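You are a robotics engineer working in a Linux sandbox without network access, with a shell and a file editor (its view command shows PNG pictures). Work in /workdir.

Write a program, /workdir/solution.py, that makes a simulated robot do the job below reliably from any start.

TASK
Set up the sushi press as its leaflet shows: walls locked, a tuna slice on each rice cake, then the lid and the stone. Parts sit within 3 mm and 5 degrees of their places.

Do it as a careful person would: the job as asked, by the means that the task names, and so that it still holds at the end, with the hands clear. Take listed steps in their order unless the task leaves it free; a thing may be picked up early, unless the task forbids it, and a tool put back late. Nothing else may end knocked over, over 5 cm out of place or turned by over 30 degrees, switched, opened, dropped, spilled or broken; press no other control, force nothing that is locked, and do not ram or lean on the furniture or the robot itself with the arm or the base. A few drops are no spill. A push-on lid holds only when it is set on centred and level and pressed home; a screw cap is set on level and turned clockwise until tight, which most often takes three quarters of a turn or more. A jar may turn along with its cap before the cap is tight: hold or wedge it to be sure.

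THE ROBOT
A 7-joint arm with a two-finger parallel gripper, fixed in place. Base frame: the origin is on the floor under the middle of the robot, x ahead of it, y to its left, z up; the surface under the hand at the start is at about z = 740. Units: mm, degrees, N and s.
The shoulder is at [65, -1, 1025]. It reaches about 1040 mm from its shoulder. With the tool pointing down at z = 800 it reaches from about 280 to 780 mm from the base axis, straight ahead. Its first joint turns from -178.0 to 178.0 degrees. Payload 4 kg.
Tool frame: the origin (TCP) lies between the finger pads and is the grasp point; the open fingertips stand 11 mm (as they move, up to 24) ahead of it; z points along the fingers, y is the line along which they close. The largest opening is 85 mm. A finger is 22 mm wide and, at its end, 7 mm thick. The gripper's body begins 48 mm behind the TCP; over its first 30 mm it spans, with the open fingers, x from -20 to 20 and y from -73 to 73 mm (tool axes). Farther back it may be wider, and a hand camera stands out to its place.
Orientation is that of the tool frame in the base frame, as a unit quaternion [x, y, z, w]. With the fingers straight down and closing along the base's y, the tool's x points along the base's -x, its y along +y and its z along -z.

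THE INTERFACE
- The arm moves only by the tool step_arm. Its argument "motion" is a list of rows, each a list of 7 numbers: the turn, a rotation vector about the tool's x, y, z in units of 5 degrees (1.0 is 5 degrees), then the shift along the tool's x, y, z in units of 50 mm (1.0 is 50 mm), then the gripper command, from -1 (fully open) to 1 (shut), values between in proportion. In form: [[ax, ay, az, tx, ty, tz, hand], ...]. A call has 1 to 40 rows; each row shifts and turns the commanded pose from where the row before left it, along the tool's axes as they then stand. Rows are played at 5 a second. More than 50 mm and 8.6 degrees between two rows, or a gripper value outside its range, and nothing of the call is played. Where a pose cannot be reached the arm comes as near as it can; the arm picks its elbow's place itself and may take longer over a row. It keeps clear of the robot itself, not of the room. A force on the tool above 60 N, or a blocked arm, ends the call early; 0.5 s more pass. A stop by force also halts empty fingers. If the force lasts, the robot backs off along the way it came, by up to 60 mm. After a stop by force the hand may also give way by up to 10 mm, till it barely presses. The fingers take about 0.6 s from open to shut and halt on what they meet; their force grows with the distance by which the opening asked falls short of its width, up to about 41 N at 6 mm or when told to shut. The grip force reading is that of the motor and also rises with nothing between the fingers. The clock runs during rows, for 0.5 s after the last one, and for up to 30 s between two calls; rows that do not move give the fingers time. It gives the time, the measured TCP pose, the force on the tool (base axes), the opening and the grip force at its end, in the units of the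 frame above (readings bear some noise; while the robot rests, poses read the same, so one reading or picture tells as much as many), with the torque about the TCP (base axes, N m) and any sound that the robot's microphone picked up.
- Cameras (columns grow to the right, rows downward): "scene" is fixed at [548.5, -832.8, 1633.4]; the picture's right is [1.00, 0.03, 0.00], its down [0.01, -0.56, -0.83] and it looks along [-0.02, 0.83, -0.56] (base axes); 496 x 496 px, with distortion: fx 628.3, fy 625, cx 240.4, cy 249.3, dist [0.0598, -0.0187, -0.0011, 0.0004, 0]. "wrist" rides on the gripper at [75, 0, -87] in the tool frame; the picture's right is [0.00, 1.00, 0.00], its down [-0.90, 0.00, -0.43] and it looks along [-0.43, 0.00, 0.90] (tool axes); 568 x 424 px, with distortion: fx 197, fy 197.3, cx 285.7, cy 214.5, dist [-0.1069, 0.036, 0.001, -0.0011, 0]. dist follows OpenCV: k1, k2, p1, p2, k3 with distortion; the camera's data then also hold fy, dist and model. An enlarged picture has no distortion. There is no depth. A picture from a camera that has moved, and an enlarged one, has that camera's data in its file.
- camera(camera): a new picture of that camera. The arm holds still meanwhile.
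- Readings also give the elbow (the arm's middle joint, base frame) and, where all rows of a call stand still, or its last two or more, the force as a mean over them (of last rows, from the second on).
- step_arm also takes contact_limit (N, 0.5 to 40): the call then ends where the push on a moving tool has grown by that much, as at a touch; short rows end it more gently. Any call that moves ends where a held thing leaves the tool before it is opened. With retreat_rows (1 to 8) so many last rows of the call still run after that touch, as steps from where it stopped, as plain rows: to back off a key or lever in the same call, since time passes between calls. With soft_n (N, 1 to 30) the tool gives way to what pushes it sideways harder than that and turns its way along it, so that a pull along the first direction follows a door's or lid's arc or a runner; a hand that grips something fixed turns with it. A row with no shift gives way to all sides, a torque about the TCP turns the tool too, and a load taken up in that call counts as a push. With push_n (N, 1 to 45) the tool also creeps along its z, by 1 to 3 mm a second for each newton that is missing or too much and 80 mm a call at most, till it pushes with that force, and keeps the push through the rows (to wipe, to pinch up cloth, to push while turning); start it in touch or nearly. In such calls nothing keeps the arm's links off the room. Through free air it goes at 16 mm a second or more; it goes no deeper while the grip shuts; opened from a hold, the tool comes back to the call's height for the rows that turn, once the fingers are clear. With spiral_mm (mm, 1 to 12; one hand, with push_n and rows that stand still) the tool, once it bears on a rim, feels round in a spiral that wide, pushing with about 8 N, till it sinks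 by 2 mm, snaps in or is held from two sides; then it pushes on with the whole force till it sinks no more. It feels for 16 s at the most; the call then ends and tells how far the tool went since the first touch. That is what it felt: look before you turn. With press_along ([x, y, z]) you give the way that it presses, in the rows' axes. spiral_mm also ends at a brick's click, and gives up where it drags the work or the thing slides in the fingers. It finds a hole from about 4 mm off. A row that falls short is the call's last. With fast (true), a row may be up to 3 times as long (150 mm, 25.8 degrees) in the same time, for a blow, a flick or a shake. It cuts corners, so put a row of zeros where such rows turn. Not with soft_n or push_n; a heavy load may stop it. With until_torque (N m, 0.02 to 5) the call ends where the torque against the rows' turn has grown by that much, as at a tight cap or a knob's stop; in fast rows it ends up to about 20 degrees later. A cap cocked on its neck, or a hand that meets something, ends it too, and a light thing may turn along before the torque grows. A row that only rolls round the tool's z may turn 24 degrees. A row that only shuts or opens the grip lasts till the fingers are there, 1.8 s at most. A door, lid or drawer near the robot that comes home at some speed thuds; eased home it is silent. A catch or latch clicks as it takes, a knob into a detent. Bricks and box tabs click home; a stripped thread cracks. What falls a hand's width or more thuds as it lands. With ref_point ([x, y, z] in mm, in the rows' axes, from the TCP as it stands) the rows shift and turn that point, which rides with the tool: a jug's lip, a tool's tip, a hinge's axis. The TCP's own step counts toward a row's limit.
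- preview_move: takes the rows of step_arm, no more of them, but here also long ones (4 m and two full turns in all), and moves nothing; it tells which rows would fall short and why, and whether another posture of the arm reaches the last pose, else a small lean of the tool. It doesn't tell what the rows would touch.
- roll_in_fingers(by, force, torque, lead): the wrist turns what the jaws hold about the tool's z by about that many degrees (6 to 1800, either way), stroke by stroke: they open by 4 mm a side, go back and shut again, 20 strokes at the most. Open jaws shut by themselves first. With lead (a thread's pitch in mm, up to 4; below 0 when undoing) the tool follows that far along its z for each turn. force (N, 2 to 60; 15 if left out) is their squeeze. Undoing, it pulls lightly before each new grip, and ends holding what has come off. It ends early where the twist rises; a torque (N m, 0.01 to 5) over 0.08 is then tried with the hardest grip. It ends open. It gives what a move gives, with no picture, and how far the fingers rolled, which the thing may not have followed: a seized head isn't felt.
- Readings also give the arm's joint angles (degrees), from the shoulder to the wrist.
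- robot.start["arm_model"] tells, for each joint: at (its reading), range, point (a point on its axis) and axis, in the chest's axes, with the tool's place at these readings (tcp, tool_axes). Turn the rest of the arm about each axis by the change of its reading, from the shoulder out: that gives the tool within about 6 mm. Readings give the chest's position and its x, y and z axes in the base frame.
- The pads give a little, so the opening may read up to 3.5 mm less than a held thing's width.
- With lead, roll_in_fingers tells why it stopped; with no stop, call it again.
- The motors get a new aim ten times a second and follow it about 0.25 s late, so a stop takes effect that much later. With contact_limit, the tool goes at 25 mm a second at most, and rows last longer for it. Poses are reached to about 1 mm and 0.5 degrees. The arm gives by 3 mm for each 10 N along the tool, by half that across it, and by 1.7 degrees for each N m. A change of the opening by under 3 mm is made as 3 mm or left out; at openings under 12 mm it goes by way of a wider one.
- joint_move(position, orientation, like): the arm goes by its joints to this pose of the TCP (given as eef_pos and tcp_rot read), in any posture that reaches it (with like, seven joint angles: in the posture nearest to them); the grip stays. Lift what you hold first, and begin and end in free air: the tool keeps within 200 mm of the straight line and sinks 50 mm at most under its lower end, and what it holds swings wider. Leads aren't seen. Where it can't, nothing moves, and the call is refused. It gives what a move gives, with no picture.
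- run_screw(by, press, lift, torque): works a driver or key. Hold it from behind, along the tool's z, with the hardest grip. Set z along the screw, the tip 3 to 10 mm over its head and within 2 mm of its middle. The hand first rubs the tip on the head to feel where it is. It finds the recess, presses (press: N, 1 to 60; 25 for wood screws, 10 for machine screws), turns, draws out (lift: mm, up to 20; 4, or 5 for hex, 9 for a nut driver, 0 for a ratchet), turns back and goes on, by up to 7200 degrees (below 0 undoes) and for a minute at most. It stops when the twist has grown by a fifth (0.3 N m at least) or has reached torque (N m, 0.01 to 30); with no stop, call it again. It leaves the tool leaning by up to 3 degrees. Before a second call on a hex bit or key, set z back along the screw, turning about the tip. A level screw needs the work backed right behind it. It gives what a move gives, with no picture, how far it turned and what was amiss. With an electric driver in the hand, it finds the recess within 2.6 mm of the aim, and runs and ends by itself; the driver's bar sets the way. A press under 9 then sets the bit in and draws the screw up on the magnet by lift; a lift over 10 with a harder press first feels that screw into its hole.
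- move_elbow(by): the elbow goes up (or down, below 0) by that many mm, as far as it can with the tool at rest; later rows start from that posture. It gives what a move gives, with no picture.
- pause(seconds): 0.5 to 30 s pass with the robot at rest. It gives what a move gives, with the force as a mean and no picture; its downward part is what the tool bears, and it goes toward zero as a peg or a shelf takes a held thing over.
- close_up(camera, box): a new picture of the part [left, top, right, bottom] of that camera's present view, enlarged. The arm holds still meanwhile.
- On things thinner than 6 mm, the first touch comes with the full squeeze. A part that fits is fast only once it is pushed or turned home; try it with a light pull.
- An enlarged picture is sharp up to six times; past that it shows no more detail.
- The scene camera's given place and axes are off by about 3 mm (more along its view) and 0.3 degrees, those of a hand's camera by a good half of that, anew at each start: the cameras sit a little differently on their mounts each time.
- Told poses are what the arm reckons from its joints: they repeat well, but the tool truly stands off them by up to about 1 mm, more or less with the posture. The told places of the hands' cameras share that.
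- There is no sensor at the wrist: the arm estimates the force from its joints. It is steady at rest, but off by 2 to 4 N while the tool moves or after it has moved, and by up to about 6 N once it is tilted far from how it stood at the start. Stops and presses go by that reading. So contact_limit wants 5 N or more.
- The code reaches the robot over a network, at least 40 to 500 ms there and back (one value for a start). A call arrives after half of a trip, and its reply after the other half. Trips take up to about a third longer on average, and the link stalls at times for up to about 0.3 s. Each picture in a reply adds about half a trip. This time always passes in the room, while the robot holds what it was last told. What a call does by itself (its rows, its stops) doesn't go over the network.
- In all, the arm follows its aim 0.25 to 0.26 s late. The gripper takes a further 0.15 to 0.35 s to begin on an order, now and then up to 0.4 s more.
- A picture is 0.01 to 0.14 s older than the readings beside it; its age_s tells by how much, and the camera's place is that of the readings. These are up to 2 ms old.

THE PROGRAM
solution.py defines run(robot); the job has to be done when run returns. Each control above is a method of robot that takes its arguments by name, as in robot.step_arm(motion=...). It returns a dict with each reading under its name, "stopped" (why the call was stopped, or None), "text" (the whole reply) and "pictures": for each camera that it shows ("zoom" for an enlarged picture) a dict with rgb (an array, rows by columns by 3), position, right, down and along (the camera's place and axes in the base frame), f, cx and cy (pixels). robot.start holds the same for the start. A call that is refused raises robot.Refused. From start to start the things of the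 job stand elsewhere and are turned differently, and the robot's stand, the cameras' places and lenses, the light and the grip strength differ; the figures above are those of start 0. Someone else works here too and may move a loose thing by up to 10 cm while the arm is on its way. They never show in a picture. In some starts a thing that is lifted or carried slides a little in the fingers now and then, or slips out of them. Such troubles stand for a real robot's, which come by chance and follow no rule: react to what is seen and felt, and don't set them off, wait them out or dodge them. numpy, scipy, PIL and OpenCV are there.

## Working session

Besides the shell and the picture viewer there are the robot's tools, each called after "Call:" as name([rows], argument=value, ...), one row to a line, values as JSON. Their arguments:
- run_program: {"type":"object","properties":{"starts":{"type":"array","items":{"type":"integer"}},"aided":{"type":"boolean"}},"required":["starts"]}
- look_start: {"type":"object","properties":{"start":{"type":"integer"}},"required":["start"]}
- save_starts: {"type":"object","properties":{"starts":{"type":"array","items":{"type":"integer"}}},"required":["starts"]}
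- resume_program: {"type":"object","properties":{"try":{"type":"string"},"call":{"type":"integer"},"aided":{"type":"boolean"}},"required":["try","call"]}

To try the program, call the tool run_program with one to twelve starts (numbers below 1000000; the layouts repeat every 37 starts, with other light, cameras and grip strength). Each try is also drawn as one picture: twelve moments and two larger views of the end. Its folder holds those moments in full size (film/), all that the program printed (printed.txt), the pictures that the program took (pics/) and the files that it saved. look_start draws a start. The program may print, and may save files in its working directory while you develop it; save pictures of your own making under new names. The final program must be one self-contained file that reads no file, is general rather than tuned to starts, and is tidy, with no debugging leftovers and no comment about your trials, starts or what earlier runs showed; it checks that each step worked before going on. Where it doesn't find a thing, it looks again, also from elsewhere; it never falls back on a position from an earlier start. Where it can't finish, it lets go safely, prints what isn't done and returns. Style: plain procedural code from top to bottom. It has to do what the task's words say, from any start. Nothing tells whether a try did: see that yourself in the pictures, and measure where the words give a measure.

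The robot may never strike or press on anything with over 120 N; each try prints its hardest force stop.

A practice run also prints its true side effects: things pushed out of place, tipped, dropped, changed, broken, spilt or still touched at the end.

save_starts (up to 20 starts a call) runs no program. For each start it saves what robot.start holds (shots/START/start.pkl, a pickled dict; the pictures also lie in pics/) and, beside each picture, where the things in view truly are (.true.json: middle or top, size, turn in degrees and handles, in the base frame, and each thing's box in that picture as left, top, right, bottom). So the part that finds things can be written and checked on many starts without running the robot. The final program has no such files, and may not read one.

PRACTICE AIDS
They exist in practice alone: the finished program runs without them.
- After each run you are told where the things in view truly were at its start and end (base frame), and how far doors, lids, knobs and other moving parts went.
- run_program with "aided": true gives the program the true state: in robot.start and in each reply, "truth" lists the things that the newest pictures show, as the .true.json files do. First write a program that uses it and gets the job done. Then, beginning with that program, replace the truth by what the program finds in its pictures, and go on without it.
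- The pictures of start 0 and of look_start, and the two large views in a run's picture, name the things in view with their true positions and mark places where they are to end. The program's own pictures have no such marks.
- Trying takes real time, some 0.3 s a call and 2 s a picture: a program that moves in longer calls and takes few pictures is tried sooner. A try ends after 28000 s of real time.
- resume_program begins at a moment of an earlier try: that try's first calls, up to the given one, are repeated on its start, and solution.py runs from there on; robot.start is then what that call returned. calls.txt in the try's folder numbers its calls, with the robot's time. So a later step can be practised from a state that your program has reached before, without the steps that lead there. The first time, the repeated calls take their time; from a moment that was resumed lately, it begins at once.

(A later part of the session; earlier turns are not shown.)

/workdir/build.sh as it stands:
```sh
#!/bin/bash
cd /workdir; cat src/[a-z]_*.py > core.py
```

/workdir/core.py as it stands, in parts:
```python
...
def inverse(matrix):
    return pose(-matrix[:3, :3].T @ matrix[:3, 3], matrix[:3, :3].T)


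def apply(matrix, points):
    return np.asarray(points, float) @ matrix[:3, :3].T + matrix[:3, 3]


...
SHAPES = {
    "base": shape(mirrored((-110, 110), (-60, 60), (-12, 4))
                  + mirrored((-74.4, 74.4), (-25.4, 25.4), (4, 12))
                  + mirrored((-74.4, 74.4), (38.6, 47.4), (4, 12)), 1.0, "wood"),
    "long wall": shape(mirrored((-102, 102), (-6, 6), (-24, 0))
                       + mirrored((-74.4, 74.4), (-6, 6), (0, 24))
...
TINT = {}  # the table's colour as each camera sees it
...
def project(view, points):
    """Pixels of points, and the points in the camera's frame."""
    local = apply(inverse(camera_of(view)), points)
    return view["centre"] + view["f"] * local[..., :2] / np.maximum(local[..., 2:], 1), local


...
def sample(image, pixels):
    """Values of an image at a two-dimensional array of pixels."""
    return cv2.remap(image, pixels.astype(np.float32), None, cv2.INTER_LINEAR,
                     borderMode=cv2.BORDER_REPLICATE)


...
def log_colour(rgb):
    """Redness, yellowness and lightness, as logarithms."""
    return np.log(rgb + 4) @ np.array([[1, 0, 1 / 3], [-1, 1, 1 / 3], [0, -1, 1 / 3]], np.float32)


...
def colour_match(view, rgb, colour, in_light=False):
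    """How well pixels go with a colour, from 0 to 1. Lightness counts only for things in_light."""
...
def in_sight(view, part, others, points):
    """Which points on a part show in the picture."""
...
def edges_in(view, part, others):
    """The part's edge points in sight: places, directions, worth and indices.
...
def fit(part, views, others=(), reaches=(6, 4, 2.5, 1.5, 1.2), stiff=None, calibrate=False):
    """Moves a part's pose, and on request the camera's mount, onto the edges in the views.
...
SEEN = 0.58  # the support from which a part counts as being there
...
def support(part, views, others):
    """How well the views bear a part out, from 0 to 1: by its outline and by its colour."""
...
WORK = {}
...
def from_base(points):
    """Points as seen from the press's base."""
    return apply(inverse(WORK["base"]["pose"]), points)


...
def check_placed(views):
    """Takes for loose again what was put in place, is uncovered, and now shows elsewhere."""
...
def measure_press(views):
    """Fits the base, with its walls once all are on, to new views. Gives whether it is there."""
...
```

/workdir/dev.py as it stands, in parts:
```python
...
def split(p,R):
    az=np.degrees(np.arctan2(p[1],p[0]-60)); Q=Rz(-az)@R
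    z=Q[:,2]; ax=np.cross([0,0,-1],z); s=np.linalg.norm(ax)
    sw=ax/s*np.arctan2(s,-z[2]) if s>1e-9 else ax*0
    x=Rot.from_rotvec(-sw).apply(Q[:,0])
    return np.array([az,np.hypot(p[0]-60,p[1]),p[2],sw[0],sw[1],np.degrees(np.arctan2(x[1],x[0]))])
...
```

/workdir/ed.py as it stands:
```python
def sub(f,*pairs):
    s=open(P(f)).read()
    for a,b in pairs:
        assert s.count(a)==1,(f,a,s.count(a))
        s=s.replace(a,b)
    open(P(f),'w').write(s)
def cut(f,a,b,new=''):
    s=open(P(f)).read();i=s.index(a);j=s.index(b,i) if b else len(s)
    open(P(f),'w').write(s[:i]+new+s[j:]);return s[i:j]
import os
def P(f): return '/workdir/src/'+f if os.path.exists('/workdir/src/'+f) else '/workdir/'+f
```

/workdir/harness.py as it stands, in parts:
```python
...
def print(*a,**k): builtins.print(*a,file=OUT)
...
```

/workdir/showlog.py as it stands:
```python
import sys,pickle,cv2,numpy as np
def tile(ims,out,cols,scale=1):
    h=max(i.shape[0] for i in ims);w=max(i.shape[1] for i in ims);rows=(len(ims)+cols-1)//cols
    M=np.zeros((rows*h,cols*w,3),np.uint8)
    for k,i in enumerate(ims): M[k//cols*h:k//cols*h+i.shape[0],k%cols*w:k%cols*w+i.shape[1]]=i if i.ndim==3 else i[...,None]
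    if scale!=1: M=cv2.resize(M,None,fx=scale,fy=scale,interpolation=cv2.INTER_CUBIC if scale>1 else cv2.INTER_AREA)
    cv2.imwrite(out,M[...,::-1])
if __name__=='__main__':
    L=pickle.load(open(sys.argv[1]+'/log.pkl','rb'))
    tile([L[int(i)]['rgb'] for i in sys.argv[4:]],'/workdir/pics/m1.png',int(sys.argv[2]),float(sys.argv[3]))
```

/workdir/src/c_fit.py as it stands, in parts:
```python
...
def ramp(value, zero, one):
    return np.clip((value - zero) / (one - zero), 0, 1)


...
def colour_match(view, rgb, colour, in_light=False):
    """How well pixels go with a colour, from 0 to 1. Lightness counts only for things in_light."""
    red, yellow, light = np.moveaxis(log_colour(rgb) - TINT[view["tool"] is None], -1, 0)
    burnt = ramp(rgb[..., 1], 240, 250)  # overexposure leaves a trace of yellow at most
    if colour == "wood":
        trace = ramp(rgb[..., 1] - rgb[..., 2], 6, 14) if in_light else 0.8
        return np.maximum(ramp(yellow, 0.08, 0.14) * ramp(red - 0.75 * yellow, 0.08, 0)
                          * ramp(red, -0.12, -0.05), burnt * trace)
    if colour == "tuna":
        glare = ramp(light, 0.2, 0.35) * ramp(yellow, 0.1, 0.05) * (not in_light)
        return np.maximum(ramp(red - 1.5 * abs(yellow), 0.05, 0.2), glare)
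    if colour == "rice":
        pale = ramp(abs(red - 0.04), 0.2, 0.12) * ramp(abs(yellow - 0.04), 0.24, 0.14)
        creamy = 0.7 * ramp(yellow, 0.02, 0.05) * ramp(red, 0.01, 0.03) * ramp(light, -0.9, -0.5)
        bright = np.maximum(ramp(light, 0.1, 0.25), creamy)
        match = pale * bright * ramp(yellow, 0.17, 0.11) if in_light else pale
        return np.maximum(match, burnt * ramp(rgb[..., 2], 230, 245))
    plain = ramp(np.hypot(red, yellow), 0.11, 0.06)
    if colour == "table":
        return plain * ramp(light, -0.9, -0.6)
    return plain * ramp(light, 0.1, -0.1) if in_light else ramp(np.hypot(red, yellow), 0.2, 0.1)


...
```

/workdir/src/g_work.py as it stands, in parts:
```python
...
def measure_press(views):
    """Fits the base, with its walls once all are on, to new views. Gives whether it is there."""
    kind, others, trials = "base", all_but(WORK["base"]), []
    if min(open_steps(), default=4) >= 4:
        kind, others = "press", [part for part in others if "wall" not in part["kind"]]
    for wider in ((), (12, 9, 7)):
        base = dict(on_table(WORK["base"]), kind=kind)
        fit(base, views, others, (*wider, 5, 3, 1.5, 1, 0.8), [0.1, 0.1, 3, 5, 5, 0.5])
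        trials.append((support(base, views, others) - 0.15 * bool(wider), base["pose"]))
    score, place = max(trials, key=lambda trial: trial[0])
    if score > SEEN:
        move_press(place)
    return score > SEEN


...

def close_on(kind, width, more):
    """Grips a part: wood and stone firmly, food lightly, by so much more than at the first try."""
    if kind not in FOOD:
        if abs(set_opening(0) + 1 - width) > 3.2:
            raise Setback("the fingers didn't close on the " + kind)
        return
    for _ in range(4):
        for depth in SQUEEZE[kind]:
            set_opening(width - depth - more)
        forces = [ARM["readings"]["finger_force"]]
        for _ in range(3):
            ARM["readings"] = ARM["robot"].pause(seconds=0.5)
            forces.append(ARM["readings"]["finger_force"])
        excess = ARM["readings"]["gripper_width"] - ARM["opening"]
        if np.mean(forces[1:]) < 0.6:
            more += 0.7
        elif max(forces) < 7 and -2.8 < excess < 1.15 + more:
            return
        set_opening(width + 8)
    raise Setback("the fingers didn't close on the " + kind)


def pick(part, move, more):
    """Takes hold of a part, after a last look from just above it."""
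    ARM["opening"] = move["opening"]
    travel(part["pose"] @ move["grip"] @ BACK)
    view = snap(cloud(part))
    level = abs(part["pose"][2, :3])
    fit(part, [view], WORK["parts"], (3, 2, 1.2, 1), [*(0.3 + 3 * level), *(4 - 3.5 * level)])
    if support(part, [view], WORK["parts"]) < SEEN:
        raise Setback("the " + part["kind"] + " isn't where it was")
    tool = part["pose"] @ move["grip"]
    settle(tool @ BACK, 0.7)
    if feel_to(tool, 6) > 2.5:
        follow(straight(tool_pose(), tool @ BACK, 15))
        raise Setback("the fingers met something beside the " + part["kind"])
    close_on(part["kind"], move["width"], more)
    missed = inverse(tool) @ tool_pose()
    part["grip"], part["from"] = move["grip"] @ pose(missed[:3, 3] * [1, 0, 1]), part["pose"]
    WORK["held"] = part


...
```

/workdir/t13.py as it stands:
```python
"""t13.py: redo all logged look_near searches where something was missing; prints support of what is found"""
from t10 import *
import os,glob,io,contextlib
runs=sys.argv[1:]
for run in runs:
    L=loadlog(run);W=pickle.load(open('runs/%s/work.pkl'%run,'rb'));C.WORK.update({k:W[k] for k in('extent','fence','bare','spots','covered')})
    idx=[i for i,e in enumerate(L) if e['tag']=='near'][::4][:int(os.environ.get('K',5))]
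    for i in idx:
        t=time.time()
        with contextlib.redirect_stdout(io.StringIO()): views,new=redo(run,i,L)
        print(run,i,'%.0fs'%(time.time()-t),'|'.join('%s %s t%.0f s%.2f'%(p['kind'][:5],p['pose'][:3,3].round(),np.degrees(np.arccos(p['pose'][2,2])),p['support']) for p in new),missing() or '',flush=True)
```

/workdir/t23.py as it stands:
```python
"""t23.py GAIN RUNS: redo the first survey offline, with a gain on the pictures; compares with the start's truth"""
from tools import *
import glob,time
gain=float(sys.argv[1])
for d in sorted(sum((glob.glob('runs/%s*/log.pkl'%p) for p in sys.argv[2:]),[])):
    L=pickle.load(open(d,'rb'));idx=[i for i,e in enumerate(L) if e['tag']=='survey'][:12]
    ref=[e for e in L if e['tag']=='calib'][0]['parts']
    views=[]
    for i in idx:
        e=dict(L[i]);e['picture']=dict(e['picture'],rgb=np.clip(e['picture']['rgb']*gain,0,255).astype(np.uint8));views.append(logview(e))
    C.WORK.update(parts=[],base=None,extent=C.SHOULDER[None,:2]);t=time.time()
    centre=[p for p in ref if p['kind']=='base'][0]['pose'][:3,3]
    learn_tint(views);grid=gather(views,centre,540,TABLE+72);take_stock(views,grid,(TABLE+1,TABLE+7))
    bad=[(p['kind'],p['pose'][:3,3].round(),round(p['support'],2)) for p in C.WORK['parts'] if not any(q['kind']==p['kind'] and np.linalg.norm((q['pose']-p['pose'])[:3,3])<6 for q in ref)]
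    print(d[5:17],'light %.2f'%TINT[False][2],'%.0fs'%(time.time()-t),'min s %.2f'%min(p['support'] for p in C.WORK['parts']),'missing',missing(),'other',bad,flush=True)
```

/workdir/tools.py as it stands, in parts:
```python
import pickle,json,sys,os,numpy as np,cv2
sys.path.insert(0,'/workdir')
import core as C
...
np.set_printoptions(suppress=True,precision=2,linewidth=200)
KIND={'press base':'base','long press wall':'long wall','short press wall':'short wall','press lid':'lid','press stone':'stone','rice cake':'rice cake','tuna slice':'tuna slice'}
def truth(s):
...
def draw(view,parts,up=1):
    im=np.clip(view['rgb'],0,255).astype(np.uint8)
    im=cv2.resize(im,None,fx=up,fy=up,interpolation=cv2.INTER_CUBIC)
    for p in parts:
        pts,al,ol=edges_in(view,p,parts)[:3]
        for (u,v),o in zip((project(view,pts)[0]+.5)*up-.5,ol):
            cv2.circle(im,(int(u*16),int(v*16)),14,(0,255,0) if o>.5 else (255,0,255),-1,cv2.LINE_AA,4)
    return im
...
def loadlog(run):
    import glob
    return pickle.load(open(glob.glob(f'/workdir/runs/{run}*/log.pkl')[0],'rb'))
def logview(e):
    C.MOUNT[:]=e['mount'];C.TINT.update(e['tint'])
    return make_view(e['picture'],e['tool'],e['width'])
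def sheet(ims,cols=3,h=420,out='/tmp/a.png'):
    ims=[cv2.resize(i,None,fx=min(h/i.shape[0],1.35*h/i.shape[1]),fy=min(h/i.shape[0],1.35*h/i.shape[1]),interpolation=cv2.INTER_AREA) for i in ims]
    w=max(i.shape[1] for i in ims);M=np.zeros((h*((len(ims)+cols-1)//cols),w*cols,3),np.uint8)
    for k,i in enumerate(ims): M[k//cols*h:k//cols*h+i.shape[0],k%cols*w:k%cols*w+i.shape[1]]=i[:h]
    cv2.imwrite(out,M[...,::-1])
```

```bash
cd /workdir && export OMP_NUM_THREADS=1 OPENBLAS_NUM_THREADS=1 && grep -n "hover" runs/041_start144/log.txt | sed -n 3,6p | cut -c1-160; cat > /tmp/d3.py <<'EOF'
import sys; sys.path.insert(0,'/workdir')
from tools import *
L=loadlog('041_start144');ims=[]
for i in (40,47,54):
    e=L[i];v=logview(e);parts=e['parts'];p=[q for q in parts if q['kind']=='long wall' and 'step' not in q][0]
    ims.append(draw(v,[p],2));print(i,e['tag'],'before',support(p,[v],parts))
    level=abs(p['pose'][2,:3]);q=dict(p);others=[o for o in parts if o is not p]
    fit(q,[v],others,(3,2,1.2,1),[*(0.3+3*level),*(4-3.5*level)]);print((inverse(p['pose'])@q['pose'])[:3,3],support(q,[v],others))
    m=SHAPES['long wall'];n=m['faces'][:,1]@p['pose'][:3,:3].T;pts=apply(p['pose'],m['faces'][:,0])+.4*n
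    seen=in_sight(v,q,others,pts);print('seen',seen.sum(),'top',(seen&(n[:,2]>.5)).sum())
    rgb=sample(v['rgb'],project(v,pts[seen])[0][None])[0];print(np.median(rgb,0),np.median(log_colour(rgb)-TINT[False],0),colour_match(v,rgb,'wood').mean())
    pts,al,w,idx=edges_in(v,q,others);print(w@m['edges'][idx,1])
sheet(ims,3,470)
EOF
python3 /tmp/d3.py
```

```text
58:[ 198.6]   hover [556.56 445.65 751.08] yaw 20.88 tilt 93.32 s0.96  joints [ 42.  50. -11. 102. 108.  22.  50.]
253:[ 580.8]   hover [542.73 152.23 843.06] yaw 165.61 tilt 90.01 s0.60  joints [ 26.  69. -12.  45.  28. 102.  24.]
261:[ 619.3]   hover [562.74 170.88 764.95] yaw 29.89 tilt 0.01 s0.96  joints [  9.  48. -17.  87.  18.  48.  -3.]
272:[ 659.7]   hover [418.34 469.21 773.03] yaw 134.77 tilt 0.02 s0.95  joints [ 34.  58. -38.  71.  36.  62.  59.]
40 hover before 0.5382661683011462
[ 0.01 -0.15  0.26] 0.5097420621045553
seen 75 top 2
[81.8  69.17 56.03] [ 0.08  0.12 -0.52] 0.4239238
[66.   6.9  8. ]
47 hover before 0.6719710744733184
[-0.   -0.27 -0.26] 0.47533644436053635
seen 71 top 2
[86.49 74.71 59.87] [ 0.09  0.12 -0.44] 0.36300406
[66.   6.9  8. ]
54 hover before 0.5498434339314918
[ 0.01 -0.05  0.22] 0.5309292243735557
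seen 75 top 2
[87.47 76.6  64.04] [ 0.08  0.11 -0.41] 0.4204529
[68.   6.9  8. ]
```

View /tmp/a.png

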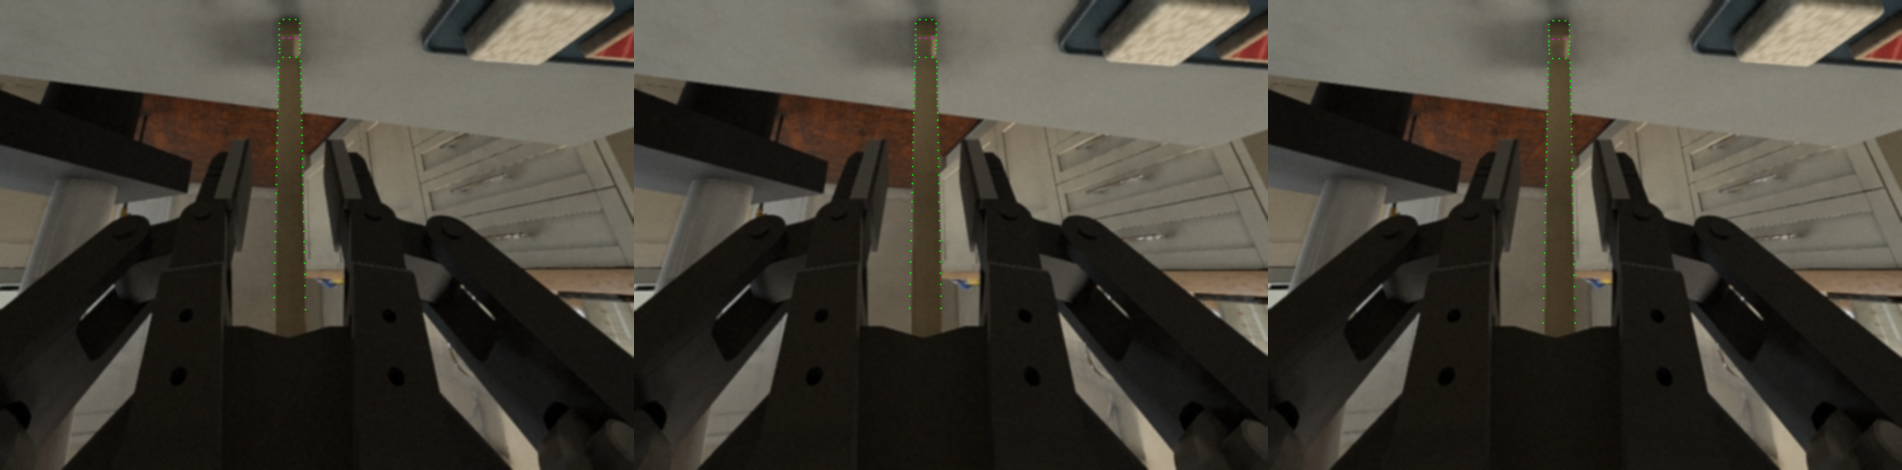

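```bash
cd /workdir && export OMP_NUM_THREADS=1 OPENBLAS_NUM_THREADS=1 && cat > t25.py <<'EOF'
"""colour of shaded wood in hover / put views: distribution of the three tests"""
from tools import *
import glob
A=[];T=[]
for d in sorted(sum((glob.glob('runs/%s*/log.pkl'%p) for p in sys.argv[1:]),[])):
    L=pickle.load(open(d,'rb'))
    for e in L:
        if e['tag'] not in('hover','put'): continue
        v=logview(e);parts=e.get('after',e)['parts']
        for p in parts:
            m=SHAPES[p['kind']]
            if m['colour']!='wood' or p['kind']=='base' or 'step' in p or np.linalg.norm(p['pose'][:3,3]-e['tool'][:3,3])>110: continue
            n=m['faces'][:,1]@p['pose'][:3,:3].T;pts=apply(p['pose'],m['faces'][:,0])+.4*n
            seen=in_sight(v,p,parts,pts);top=n[:,2]>.5
            pts=pts[seen&top if (seen&top).sum()>3 else seen]
            if len(pts)<8: continue
            rgb=sample(v['rgb'],project(v,pts)[0][None])[0];c=log_colour(rgb)-TINT[False]
            A.append((colour_match(v,rgb,'wood').mean(),*np.median(c,0),support(p,[v],parts)));T.append((d[5:17],e['tag'],p['kind']))
A=np.array(A)
for lo,hi in ((-3,-.8),(-.8,-.5),(-.5,-.25),(-.25,0),(0,1)):
    a=A[(A[:,3]>lo)&(A[:,3]<=hi)]
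    if len(a): print(lo,hi,len(a),'match',np.percentile(a[:,0],[2,10,50]),'yellow',np.percentile(a[:,2],[2,10,50]),'red-.75y',np.percentile(a[:,1]-.75*a[:,2],[50,90,98]))
for k in np.argsort(A[:,0])[:22]: print(T[k],A[k])
EOF
python3 t25.py 041 040 039 037
```

```text
-3 -0.8 19 match [0.19 0.72 0.96] yellow [0.04 0.16 0.27] red-.75y [-0.03  0.    0.  ]
-0.8 -0.5 43 match [0.46 0.63 1.  ] yellow [0.13 0.16 0.24] red-.75y [-0.03 -0.02 -0.  ]
-0.5 -0.25 95 match [0.42 0.6  1.  ] yellow [0.11 0.16 0.24] red-.75y [-0.04 -0.02 -0.01]
-0.25 0 188 match [0.62 0.98 1.  ] yellow [0.13 0.17 0.21] red-.75y [-0.04 -0.02 -0.01]
0 1 161 match [0.83 0.98 1.  ] yellow [0.14 0.16 0.19] red-.75y [-0.03 -0.01 -0.01]
('041_start142', 'put', 'short wall') [ 0.19  0.04  0.04 -1.05  0.02]
('041_start142', 'put', 'short wall') [ 0.19  0.04  0.04 -0.87  0.02]
('039_start132', 'put', 'long wall') [ 0.24  0.01  0.01 -0.07  0.04]
('039_start132', 'put', 'long wall') [ 0.33  0.06  0.1  -0.49  0.06]
('037_start118', 'hover', 'short wall') [ 0.35  0.01  0.01 -0.34  0.05]
('041_start144', 'hover', 'long wall') [ 0.42  0.09  0.13 -0.46  0.49]
('041_start144', 'hover', 'long wall') [ 0.44  0.09  0.15 -0.48  0.52]
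('041_start144', 'hover', 'long wall') [ 0.46  0.1   0.15 -0.52  0.54]
('041_start144', 'hover', 'long wall') [ 0.46  0.09  0.12 -0.52  0.55]
('041_start144', 'hover', 'long wall') [ 0.46  0.09  0.17 -0.43  0.55]
('041_start141', 'hover', 'long wall') [ 0.48  0.07  0.1  -0.11  0.59]
('041_start144', 'hover', 'long wall') [ 0.49  0.11  0.15 -0.52  0.58]
('041_start141', 'hover', 'long wall') [ 0.49  0.07  0.1  -0.14  0.62]
('041_start144', 'hover', 'long wall') [ 0.49  0.1   0.13 -0.43  0.6 ]
('041_start144', 'hover', 'long wall') [ 0.5   0.1   0.14 -0.47  0.58]
('041_start144', 'hover', 'long wall') [ 0.5   0.09  0.13 -0.53  0.6 ]
('041_start144', 'hover', 'long wall') [ 0.5   0.09  0.17 -0.41  0.62]
('041_start144', 'hover', 'long wall') [ 0.55  0.12  0.19 -0.48  0.67]
('040_start136', 'put', 'short wall') [ 0.59  0.07  0.11 -0.24  0.55]
('040_start136', 'put', 'short wall') [ 0.6   0.07  0.11 -0.28  0.59]
('040_start136', 'put', 'short wall') [ 0.61  0.07  0.11 -0.27  0.67]
('041_start142', 'put', 'long wall') [0.61 0.09 0.15 0.01 0.05]
```

```bash
cd /workdir && export OMP_NUM_THREADS=1 OPENBLAS_NUM_THREADS=1 && python3 - <<'EOF'
from ed import *
sub('c_fit.py',('''        trace = ramp(rgb[..., 1] - rgb[..., 2], 6, 14) if in_light else 0.8
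        return np.maximum(ramp(yellow, 0.08, 0.14) * ramp(red - 0.75 * yellow, 0.08, 0)
                          * ramp(red, -0.12, -0.05), burnt * trace)
''','''        trace = ramp(rgb[..., 1] - rgb[..., 2], 6, 14) if in_light else 0.8
        match = ramp(yellow, 0.08, 0.14) if in_light else ramp(yellow, 0.06, 0.115)
        match *= ramp(red - 0.75 * yellow, 0.08, 0) * ramp(red, -0.12, -0.05)
        return np.maximum(match, burnt * trace)
'''))
sub('g_work.py',('''def close_on(kind''','''def enough():
    """The support asked of a single picture of a known part: less once tries have failed."""
    return SEEN - 0.06 * min(len(WORK["mishaps"]), 3)


def close_on(kind'''),
('''if support(part, [view], WORK["parts"]) < SEEN:''','''if support(part, [view], WORK["parts"]) < enough():'''),
('''    if score > SEEN:
        part.update(pose=place, grip=inverse(place) @ view["tool"])
    return score > SEEN
''','''    if score > enough():
        part.update(pose=place, grip=inverse(place) @ view["tool"])
    return score > enough()
'''))
EOF
./build.sh; python3 t25.py 041 040 039 037 | tail -22; (python3 t23.py 1 040 041_start144 041_start141 > /tmp/o1 2>&1 &) ; K=4 timeout 400 python3 t13.py 041_start139 041_start140 041_start141 041_start143; cat /tmp/o1
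```

```text
('041_start142', 'put', 'short wall') [ 0.2   0.04  0.04 -1.05  0.03]
('041_start142', 'put', 'short wall') [ 0.2   0.04  0.04 -0.87  0.03]
('039_start132', 'put', 'long wall') [ 0.25  0.01  0.01 -0.07  0.04]
('037_start118', 'hover', 'short wall') [ 0.36  0.01  0.01 -0.34  0.06]
('039_start132', 'put', 'long wall') [ 0.44  0.06  0.1  -0.49  0.09]
('041_start144', 'hover', 'long wall') [ 0.51  0.09  0.13 -0.46  0.62]
('041_start144', 'hover', 'long wall') [ 0.52  0.09  0.15 -0.48  0.64]
('041_start144', 'hover', 'long wall') [ 0.57  0.09  0.17 -0.43  0.71]
('041_start144', 'hover', 'long wall') [ 0.57  0.1   0.15 -0.52  0.71]
('041_start144', 'hover', 'long wall') [ 0.58  0.09  0.12 -0.52  0.74]
('041_start144', 'hover', 'long wall') [ 0.58  0.11  0.15 -0.52  0.73]
('041_start144', 'hover', 'long wall') [ 0.59  0.1   0.13 -0.43  0.76]
('041_start141', 'hover', 'long wall') [ 0.61  0.07  0.1  -0.11  0.79]
('041_start144', 'hover', 'long wall') [ 0.61  0.1   0.14 -0.47  0.75]
('041_start144', 'hover', 'long wall') [ 0.62  0.09  0.17 -0.41  0.79]
('041_start144', 'hover', 'long wall') [ 0.63  0.09  0.13 -0.53  0.79]
('041_start141', 'hover', 'long wall') [ 0.64  0.07  0.1  -0.14  0.85]
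('041_start144', 'hover', 'long wall') [ 0.64  0.12  0.19 -0.48  0.82]
('041_start142', 'put', 'long wall') [0.66 0.09 0.15 0.01 0.05]
('041_start142', 'put', 'long wall') [0.66 0.09 0.15 0.06 0.06]
('039_start110', 'put', 'short wall') [ 0.67  0.12  0.22 -0.23  0.25]
('039_start110', 'put', 'short wall') [ 0.67  0.12  0.22 -0.2   0.23]
041_start139 42 3s long  [449. 606. 780.] t0 s0.95 
041_start139 56 27s short [620. 404. 844.] t17 s0.60 
041_start139 62 12s short [479. 439. 803.] t33 s0.97 
041_start139 94 2s rice  [558. 373. 804.] t28 s0.93 
041_start140 23 3s long  [576. 297. 781.] t0 s0.94 
041_start140 39 3s short [502. 389. 755.] t111 s0.94 
041_start140 53 3s short [540. 335. 755.] t72 s0.93 
041_start140 59 43s short [532. 357. 747.] t90 s0.77 
041_start141 23 4s long  [524. -91. 747.] t90 s0.92 
041_start141 29 89s long  [559. -79. 750.] t106 s0.79 
041_start141 48 4s long  [564. -74. 748.] t90 s0.88 
041_start141 77 3s short [455. 140. 762.] t89 s0.94 
041_start143 23 4s long  [397. 546. 773.] t1 s0.95 
041_start143 37 4s long  [561. 279. 789.] t1 s0.90 
041_start143 51 3s short [502. 451. 756.] t89 s0.90 
041_start143 74 3s short [349. 534. 781.] t0 s0.96 
040_start133 light 4.73 9s min s 0.84 missing [] other []
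040_start134 light 4.88 9s min s 0.86 missing [] other []
040_start135 light 4.77 12s min s 0.83 missing [] other []
040_start136 light 4.87 12s min s 0.88 missing ['short wall'] other []
040_start137 light 4.97 12s min s 0.92 missing [] other []
040_start138 light 4.90 12s min s 0.83 missing [] other []
041_start141 light 4.76 13s min s 0.79 missing [] other []
041_start144 light 4.76 14s min s 0.85 missing [] other []
```

```bash
cd /workdir && for s in 142 144 139 140; do echo == $s; grep -B7 "doesn't show" runs/041_start$s/log.txt | cut -c1-165; done; grep -A22 "tuna slice has left" runs/041_start142/log.txt | cut -c1-150
```

```text
== 142
[ 232.5]   opening 60 -> 60.0 0.0
[ 239.3] inspect long wall True [ 484.22 -299.42  746.98] yaw -172.90 tilt 90.00 s0.89
[ 239.3] plan False cpu 1.5 cost 32.9 lack 0.7 width 48 open 66 release 60 lift 0.0 grip [ 1.51 18.49  0.  ] from [-35. 518. 765. -30.  33.  42.] to [ -6. 587. 840. 
[ 252.3]   feel short -0.19 side [ 0.54  0.81 -0.4 ] F [2.0, -1.7, 1.5] 
[ 252.3]   hover [ 485.23 -298.7   746.91] yaw -172.90 tilt 90.00 s0.90  joints [-25.  78.  -6.  37.  26. 106.  26.]
[ 254.0]   opening 0 -> 48.0 38.4
[ 264.2]   in hand False s0.05  slid(tool) [0. 0. 0.] [0. 0. 0.] w 48.0 f 38.9 joints [ -9.  36.   2. 121.  21. -23. -13.]
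Trying again: the long wall doesn't show in the fingers
--
[ 983.4]   feel short -0.25 side [-0.52  0.12  0.25] F [-1.1, 1.2, 0.2] 
[ 983.4]   hover [ 564.58 -427.08  752.22] yaw 19.45 tilt 0.00 s0.94  joints [-35.  63.  14.  52. -13.  65. -23.]
[ 984.7]   opening 44.15 -> 45.2 3.6
[ 988.0]   GRIP tuna 44.1 45.2 3.2
[ 990.0]   in hand True s0.70  slid(tool) [5.79 0.01 7.25] [ 0.28 17.98 -0.35] w 44.0 f 0.0 joints [-35.  62.  14.  52. -13.  67. -24.]
[ 990.0] STILL True
[ 996.3]   in hand False s0.43  slid(tool) [0. 0. 0.] [0. 0. 0.] w 44.0 f 0.0 joints [-16.  50.   0.  69.   7.  78.  20.]
Trying again: the tuna slice doesn't show in the fingers
== 144
[ 687.8] missing []
[ 698.0] inspect short wall True [540.02 421.64 746.99] yaw -165.49 tilt 90.00 s0.85
[ 698.0] plan False cpu 2.6 cost 38.6 lack 2.4 width 48 open 53 release 60 lift 0.0 grip [ 8.57 17.32  0.  ] from [ 42. 631. 764. -24. -47. -27.] to [ 16. 518. 799. 
[ 711.8]   feel short 0.15 side [0.1  0.95 0.2 ] F [-0.7, -1.0, 2.4] 
[ 711.8]   hover [539.79 421.2  746.87] yaw -165.48 tilt 90.00 s0.93  joints [ 88.  67.  47. 111.  -7. -20. -55.]
[ 713.7]   opening 0 -> 48.0 39.7
[ 721.4]   in hand False s0.23  slid(tool) [0. 0. 0.] [0. 0. 0.] w 48.0 f 39.7 joints [  5.  65.   3.  52. -23.  96. -29.]
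Trying again: the short wall doesn't show in the fingers
== 139
[ 604.3]   GRIP rice 44.4 45.1 0.9
[ 609.2] CHAOS drop rice cake [-93.54 -13.35  81.64]
[ 610.6]   opening 53.1 -> 52.9 0.1
[ 611.8]   opening 44.4 -> 44.8 0.1
[ 611.8]   in hand True s0.36  slid(tool) [1.13 0.02 8.66] [0.   0.02 0.33] w 44.8 f 0.1 joints [ 32.  57.   0.  51.   5.  69. -49.]
[ 611.8] STILL True
[ 616.1]   in hand False s0.08  slid(tool) [0. 0. 0.] [0. 0. 0.] w 44.8 f 0.1 joints [ 38.  53.   4.  58.   4.  67. -73.]
Trying again: the rice cake doesn't show in the fingers
--
[ 737.2]   GRIP tuna 44.5 45.1 1.4
[ 742.9] CHAOS drop tuna slice [-64.58  -0.4   75.94]
[ 744.1]   opening 53.1 -> 53.3 0.0
[ 745.5]   opening 44.55 -> 45.1 0.0
[ 745.5]   in hand True s0.74  slid(tool) [ 2.8   0.02 12.44] [0.1  8.09 0.13] w 45.1 f 0.0 joints [34. 57.  7. 52. -6. 72.  1.]
[ 745.5] STILL True
[ 750.0]   in hand False s0.00  slid(tool) [0. 0. 0.] [0. 0. 0.] w 45.1 f 0.0 joints [38. 60.  3. 43. -0. 84. 16.]
Trying again: the tuna slice doesn't show in the fingers
== 140
[ 752.3]   GRIP rice 44.4 44.4 0.8
[ 757.5] CHAOS drop rice cake [-65.09 -15.07  80.67]
[ 759.0]   opening 52.4 -> 52.4 0.0
[ 760.1]   opening 44.4 -> 44.4 0.0
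[ 760.1]   in hand True s0.52  slid(tool) [ 3.24  0.   12.14] [ 0.07  7.92 -0.03] w 44.4 f 0.0 joints [ 16.  43. -13.  82.  11.  56.  -2.]
[ 760.1] STILL True
[ 763.8]   in hand False s0.23  slid(tool) [0. 0. 0.] [0. 0. 0.] w 44.4 f 0.2 joints [ 20.  49. -14.  68.  12.  72.   4.]
Trying again: the rice cake doesn't show in the fingers
The tuna slice has left its place
[1092.9] look_near [ 448.56 -229.64  829.  ] cpu 5
       base [ 487.42 -181.08  752.33] yaw 7.34 tilt 0.00 s0.92
       stone [353.71 -37.44 768.67] yaw 91.05 tilt 9.22 s0.87
       lid [350.79 156.29 765.47] yaw 101.07 tilt 2.48 s0.81
       tuna slice [ 457.25 -307.76  746.04] yaw 126.43 tilt 0.20 s0.98
       tuna slice [ 562.95 -427.05  754.84] yaw 108.50 tilt 0.55 s0.93
[1092.9] missing []
[1102.6] inspect tuna slice True [ 563.72 -427.42  752.18] yaw 109.44 tilt 0.00 s0.96
[1102.6] plan True cpu 0.4 cost 3.8 lack 0.7 width 46 open 64 release 58 lift 10.9 grip [-0.    0.   18.34] from [-40. 661. 771.   0.  -0. -30.] to [-
[1111.1]   feel short 0.17 side [ 0.84 -0.13 -0.17] F [1.3, 1.1, 2.0] 
[1111.1]   hover [ 563.84 -427.23  752.19] yaw 109.36 tilt 0.00 s0.94  joints [-35.  63.  16.  53. -16.  66. -22.]
[1112.3]   opening 44.15 -> 45.2 3.1
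[1115.7]   GRIP tuna 44.1 45.2 3.1
[1120.3]   in hand True s0.93  slid(tool) [ 0.13 -0.09  0.23] [-0.16  0.24 -0.23] w 45.2 f 3.2 joints [-10.  36.  20. 100. -15.  48. -46.]
[1120.3]   press True [ 487.49 -181.03  752.11] yaw 7.40 tilt 0.01 s0.89
[1125.5]   feel short -0.14 side [-0.33 -1.04  0.08] F [-1.5, 0.7, 1.6] 
[1127.5]   opening 58.0 -> 58.0 0.1
[1134.3]   press True [ 487.36 -181.13  752.21] yaw 7.40 tilt 0.01 s0.90
[1134.3] SITS 7 tuna slice True rel [-0.31 -0.49 37.89] rot [-0.07 -0.14 89.78] s0.98 
[1138.9] inspect tuna slice True [ 456.52 -307.7   746.08] yaw 126.62 tilt 0.00 s0.96
[1138.9] plan True cpu 0.7 cost 4.2 lack 0.7 width 46 open 64 release 58 lift 21.4 grip [-0.    0.   16.84] from [-38. 502. 763.  -0.   0. -16.] to [-
[1146.5]   feel short -0.12 side [-0.06  0.08  0.12] F [0.3, 0.8, 1.6] 
```

```bash
cd /workdir && export OMP_NUM_THREADS=1 OPENBLAS_NUM_THREADS=1 && awk '/tuna slice doesn.t show/{c=1} c&&n++<48' runs/041_start142/log.txt | cut -c1-170; grep -m3 missing runs/040_start136/log.txt; cat > /tmp/d3.py <<'EOF'
import sys; sys.path.insert(0,'/workdir')
from tools import *
ims=[]
for run,kind in (('041_start142','long wall'),('041_start144','short wall')):
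    L=loadlog(run);n=0
    for i,e in enumerate(L):
        if e['tag']=='put' and 'after' in e and e['width']>47.5 and e['width']<48.5:
            v=logview(e);parts=e['after']['parts'];p=min(parts,key=lambda p:np.linalg.norm(p['pose'][:3,3]-e['tool'][:3,3]))
            s=support(p,[v],parts)
            if p['kind']==kind and s<.4 and n<1: n+=1;print(run,i,s);ims+=[draw(logview(L[i-1]),L[i-1]['after']['parts'],2),draw(v,[p],2),draw(logview(L[i+2]),L[i+2].get('after',L[i+2])['parts'],2)]
sheet(ims,3,440)
EOF
python3 /tmp/d3.py
```

```text
Trying again: the tuna slice doesn't show in the fingers
[ 996.3]   in hand False s0.39  slid(tool) [0. 0. 0.] [0. 0. 0.] w 44.0 f 0.0 joints [-16.  50.   0.  69.   7.  78.  20.]
[ 996.3] STILL False
[1001.8]   feel short -0.37 side [-0.62  0.4   0.32] F [-0.6, 0.5, 1.3] 
[1003.0]   opening 58.0 -> 58.0 0.0
[1013.5] look_near [667.49 -65.25 746.19] cpu 4
       tuna slice [ 416.31 -485.34  749.65] yaw 94.64 tilt 0.79 s0.97
       base [ 487.3  -181.1   752.23] yaw 7.45 tilt 0.01 s0.92
       stone [353.71 -37.44 768.67] yaw 91.05 tilt 9.22 s0.87
       lid [350.79 156.29 765.47] yaw 101.07 tilt 2.48 s0.81
       tuna slice [ 494.81 -180.79  804.6 ] yaw 102.22 tilt 10.97 s0.81
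[1013.5] missing []
[1022.1] inspect tuna slice True [ 488.9  -181.68  793.35] yaw 97.95 tilt 0.03 s0.84
[1022.1] plan True cpu 0.8 cost 4.2 lack 0.7 width 46 open 64 release 58 lift 24.1 grip [-0.    0.   14.34] from [-23. 466. 808.  -0.  -0. -59.] to [-20. 508. 828.  -0.  
[1029.6]   feel short 0.14 side [-0.39  0.1  -0.14] F [0.5, 2.0, 2.3] 
[1029.6]   hover [ 487.61 -183.5   793.33] yaw 97.75 tilt 0.04 s0.94  joints [-14.  39.  14. 101. -13.  42. -48.]
[1030.8]   opening 43.75 -> 44.8 3.2
[1034.2]   GRIP tuna 43.8 44.8 2.9
[1037.0]   in hand True s0.85  slid(tool) [-1.15  0.02  2.99] [ 0.09 -0.18 -0.02] w 44.8 f 2.1 joints [-11.  40.  15.  90. -12.  52. -52.]
[1037.0]   press True [ 487.26 -181.13  752.11] yaw 7.58 tilt 0.01 s0.89
[1042.4]   feel short 0.21 side [ 0.46  0.28 -0.57] F [0.5, 0.5, 0.8] 
[1047.1]   opening 58.0 -> 57.6 0.0
[1054.4]   press True [ 487.35 -181.13  752.27] yaw 7.43 tilt 0.01 s0.90
[1054.4] SITS 8 tuna slice True rel [49.72  0.53 38.28] rot [-0.15 -0.03 90.04] s0.98 
[1060.3] inspect tuna slice True [ 415.29 -485.34  751.12] yaw 94.60 tilt 0.00 s0.97
[1060.3] plan True cpu 0.7 cost 4.2 lack 0.7 width 46 open 64 release 58 lift 19.9 grip [-0.    0.   18.34] from [-54. 601. 769.  -0.   0. -32.] to [-26. 422. 828.  -0.  
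[1068.7]   feel short 0.27 side [-0.69 -0.52 -0.27] F [0.2, 1.7, 1.2] 
[1068.7]   hover [ 416.01 -485.43  751.1 ] yaw 94.62 tilt 0.00 s0.94  joints [-46.  56.  16.  71. -16.  55. -21.]
[1069.9]   opening 44.55 -> 45.2 1.4
[1073.3]   GRIP tuna 44.5 45.2 2.1
[1077.8] CHAOS drop tuna slice [-44.58 -42.85  76.72]
[1078.8]   opening 53.2 -> 53.2 0.1
[1080.0]   opening 44.55 -> 45.2 0.0
[1080.0]   in hand False s0.00  slid(tool) [0. 0. 0.] [0. 0. 0.] w 45.2 f 0.0 joints [-19.  33.  18. 102. -13.  47. -40.]
[1080.0] STILL False
Trying again: the held thing left the tool
[1080.0]   in hand False s0.00  slid(tool) [0. 0. 0.] [0. 0. 0.] w 45.2 f 0.0 joints [-19.  33.  18. 102. -13.  47. -40.]
[1080.0] STILL False
[1082.4]   opening 59.2 -> 59.2 0.0
[1092.9]   press True [ 487.42 -181.08  752.33] yaw 7.34 tilt 0.00 s0.93
The tuna slice has left its place
[1092.9] look_near [ 448.56 -229.64  829.  ] cpu 5
       base [ 487.42 -181.08  752.33] yaw 7.34 tilt 0.00 s0.92
       stone [353.71 -37.44 768.67] yaw 91.05 tilt 9.22 s0.87
       lid [350.79 156.29 765.47] yaw 101.07 tilt 2.48 s0.81
       tuna slice [ 457.25 -307.76  746.04] yaw 126.43 tilt 0.20 s0.98
       tuna slice [ 562.95 -427.05  754.84] yaw 108.50 tilt 0.55 s0.93
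[1092.9] missing []
[  33.5] missing ['short wall']
[  68.8] missing []
[ 237.0] missing []
041_start142 48 0.055601437373935685
```

View /tmp/a.png

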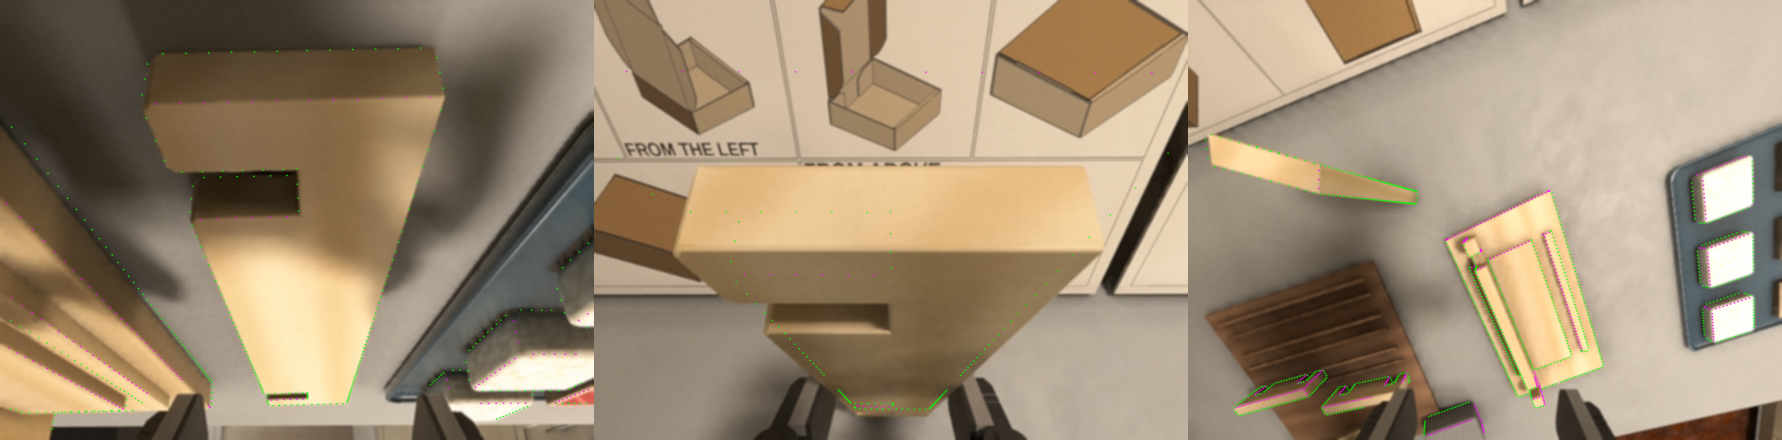

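```bash
cd /workdir && export OMP_NUM_THREADS=1 OPENBLAS_NUM_THREADS=1 && python3 - <<'EOF'
import glob,re
for f in sorted(glob.glob('runs/0[234]*/log.txt')):
    L=open(f).read().split('\n')
    for i,l in enumerate(L):
        if 'STILL True' in l and 'Trying' not in L[i-2] and 'in hand' in L[i-1]:
            nxt=[x for x in L[i+1:i+8] if 'in hand' in x]
            print(f[5:17],re.sub(r' joints.*|TRUE-fit.*tilt \S+','',L[i-1][11:]),'->',nxt and nxt[0][19:30])
EOF
cat > t26.py <<'EOF'
"""check_placed on the logged sits views"""
from tools import *
import glob,io,contextlib
n=0;R={}
for d in sorted(sum((glob.glob('runs/%s*/log.pkl'%p) for p in sys.argv[1:]),[])):
    L=pickle.load(open(d,'rb'))
    for i,e in enumerate(L):
        if e['tag']!='sits' or L[i-1]['tag']!='put' or 'after' not in L[i+2]: continue
        views=[logview(x) for x in L[i:i+3]];parts=[dict(p) for p in L[i+2]['after']['parts']]
        C.WORK['parts']=parts;C.WORK['base']=[p for p in parts if p['kind']=='base'][0];measure_press(views)
        ratings=[];sup=C.support
        def spy(p,v,o): r=sup(p,v,o);ratings.append((p['kind'],p['step'],round(r,2),from_base(p['pose'][:3,3]).round(1)));R.setdefault(p['kind'],[]).append(r);return r
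        C.support=spy
        with contextlib.redirect_stdout(io.StringIO()): check_placed(views)
        C.support=sup;n+=1
        for p in parts:
            if 'doubted' in p: print(d[5:17],i,[r for r in ratings if r[1]==p['doubted']])
print(n,{k:(len(v),np.percentile(v,[0,2,10,50]).round(2)) for k,v in R.items()})
EOF
python3 t26.py 035 036 037 040 041
```

```text
029_start16/ in hand True s0.72  slid(tool) [-0.26  0.02 12.17] [ 0.   -0.23  0.01] w 12.2 f 22.9 -> True s0.80 
029_start16/ in hand True s0.56  slid(tool) [ 3.11 -0.02 12.92] [-0.04  8.8  -0.1 ] w 44.5 f 0.1 -> False s0.16
029_start18/ in hand True s0.61  slid(tool) [-9.52 -0.   -1.91] [ -0.07 -17.98   0.09] w 44.8 f 0.4 -> True s0.69 
029_start18/ in hand True s0.51  slid(tool) [-0.22  0.02  0.63] [0.08 0.34 0.07] w 44.5 f 1.4 -> True s0.59 
029_start20/ in hand True s0.78  slid(tool) [-0.83  0.01 -0.28] [ 0.01 -0.18  0.01] w 12.0 f 33.0 -> True s0.77 
032_start30/ in hand True s0.52  slid(tool) [ 2.1   0.01 12.14] [0.07 8.63 0.15] w 43.9 f 0.1 -> False s0.12
032_start30/ in hand True s0.93  slid(tool) [ 0.01  0.12 -0.03] [ 0.24  0.08 -0.06] w 45.2 f 1.4 -> False s0.06
032_start35/ in hand True s0.81  slid(tool) [-0.27  0.04  3.98] [ 0.02 -0.1   0.02] w 12.0 f 24.3 -> True s0.85 
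033_start3/l in hand True s0.84  slid(tool) [ 0.18  0.05 -0.14] [ 0.18 -0.    0.27] w 45.2 f 0.9 -> False s0.24
033_start3/l in hand True s0.69  slid(tool) [-1.15 -0.07 -0.92] [-0.19 -0.35 -0.31] w 44.5 f 0.0 -> True s0.58 
034_start36/ in hand True s0.83  slid(tool) [ 0.21 -0.02 -0.12] [-0.13 -0.05 -0.01] w 45.4 f 1.2 -> False s0.11
034_start36/ in hand True s0.60  slid(tool) [-0.38 -0.07  0.43] [-0.25  0.43 -0.44] w 44.6 f 0.7 -> True s0.71 
034_start8/l in hand True s0.56  slid(tool) [ 0.34 -0.    0.42] [-0.    0.08 -0.02] w 44.4 f 1.0 -> True s0.65 
034_start8/l in hand True s0.93  slid(tool) [0.14 0.02 0.28] [0.07 0.2  0.24] w 45.2 f 2.3 -> True s0.93 
034_start8/l in hand True s0.67  slid(tool) [-3.29 -0.03  3.09] [-0.05 -8.18 -0.  ] w 44.4 f 0.1 -> False s0.43
035_start111 in hand True s0.80  slid(tool) [-0.24  0.04  0.7 ] [0.14 0.32 0.14] w 45.2 f 0.7 -> True s0.83 
036_start112 in hand True s0.72  slid(tool) [0.03 0.03 0.04] [0.14 0.31 0.19] w 44.6 f 1.0 -> True s0.74 
036_start114 in hand True s0.94  slid(tool) [0.56 0.06 0.4 ] [-0.07 -0.04  0.16] w 45.5 f 0.8 -> True s0.93 
036_start117 in hand True s0.66  slid(tool) [ 0.53 -0.05  0.6 ] [-0.18  0.23 -0.31] w 44.9 f 1.2 -> True s0.80 
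037_start124 in hand True s0.78  slid(tool) [0.16 0.07 0.29] [0.2  0.05 0.45] w 45.1 f 1.3 -> True s0.76 
038_start128 in hand True s0.77  slid(tool) [-0.31  0.09  7.95] [-0.02 -0.03  0.08] w 12.2 f 41.2 -> True s0.85 
038_start129 in hand True s0.84  slid(tool) [ 0.21 -0.   -0.14] [ 0.02 -0.13 -0.06] w 45.3 f 0.5 -> True s0.70 
038_start129 in hand True s0.61  slid(tool) [ 3.35 -0.03 12.67] [0.04 8.25 0.12] w 45.3 f 0.0 -> False s0.00
039_start110 in hand True s0.64  slid(tool) [-1.66  0.04  2.93] [ 0.16 -0.24  0.26] w 44.1 f 0.6 -> True s0.65 
039_start131 in hand True s0.75  slid(tool) [ 1.37 -0.04 13.23] [-0.12  0.34 -0.05] w 44.3 f 0.1 -> False s0.06
039_start132 in hand True s0.70  slid(tool) [ 0.1  -0.03 12.05] [-0.01  0.04 -0.01] w 12.0 f 45.0 -> True s0.81 
041_start139 in hand True s0.86  slid(tool) [0.09 0.   0.09] [ 0.03  0.03 -0.03] w 44.8 f 1.6 -> True s0.77 
041_start139 in hand True s0.36  slid(tool) [1.13 0.02 8.66] [0.   0.02 0.33] w 44.8 f 0.1 -> False s0.08
041_start139 in hand True s0.74  slid(tool) [ 2.8   0.02 12.44] [0.1  8.09 0.13] w 45.1 f 0.0 -> False s0.00
041_start140 in hand True s0.41  slid(tool) [-0.07 -0.05  0.87] [-0.07  0.51 -0.4 ] w 43.2 f 2.6 -> True s0.45 
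041_start140 in hand True s0.61  slid(tool) [-0.26  0.01  0.44] [0.05 0.45 0.08] w 43.2 f 2.5 -> True s0.44 
041_start140 in hand True s0.52  slid(tool) [ 3.24  0.   12.14] [ 0.07  7.92 -0.03] w 44.4 f 0.0 -> False s0.23
041_start142 in hand True s0.70  slid(tool) [5.79 0.01 7.25] [ 0.28 17.98 -0.35] w 44.0 f 0.0 -> False s0.43
041_start142 179 [('tuna slice', 7, np.float64(0.0), array([ 0.9, -0.8, 37.9]))]
395 {'long wall': (99, array([0.84, 0.86, 0.91, 0.94])), 'short wall': (480, array([0.77, 0.83, 0.87, 0.92])), 'rice cake': (197, array([0.67, 0.72, 0.77, 0.88])), 'tuna slice': (100, array([0.  , 0.97, 0.97, 0.98]))}
```

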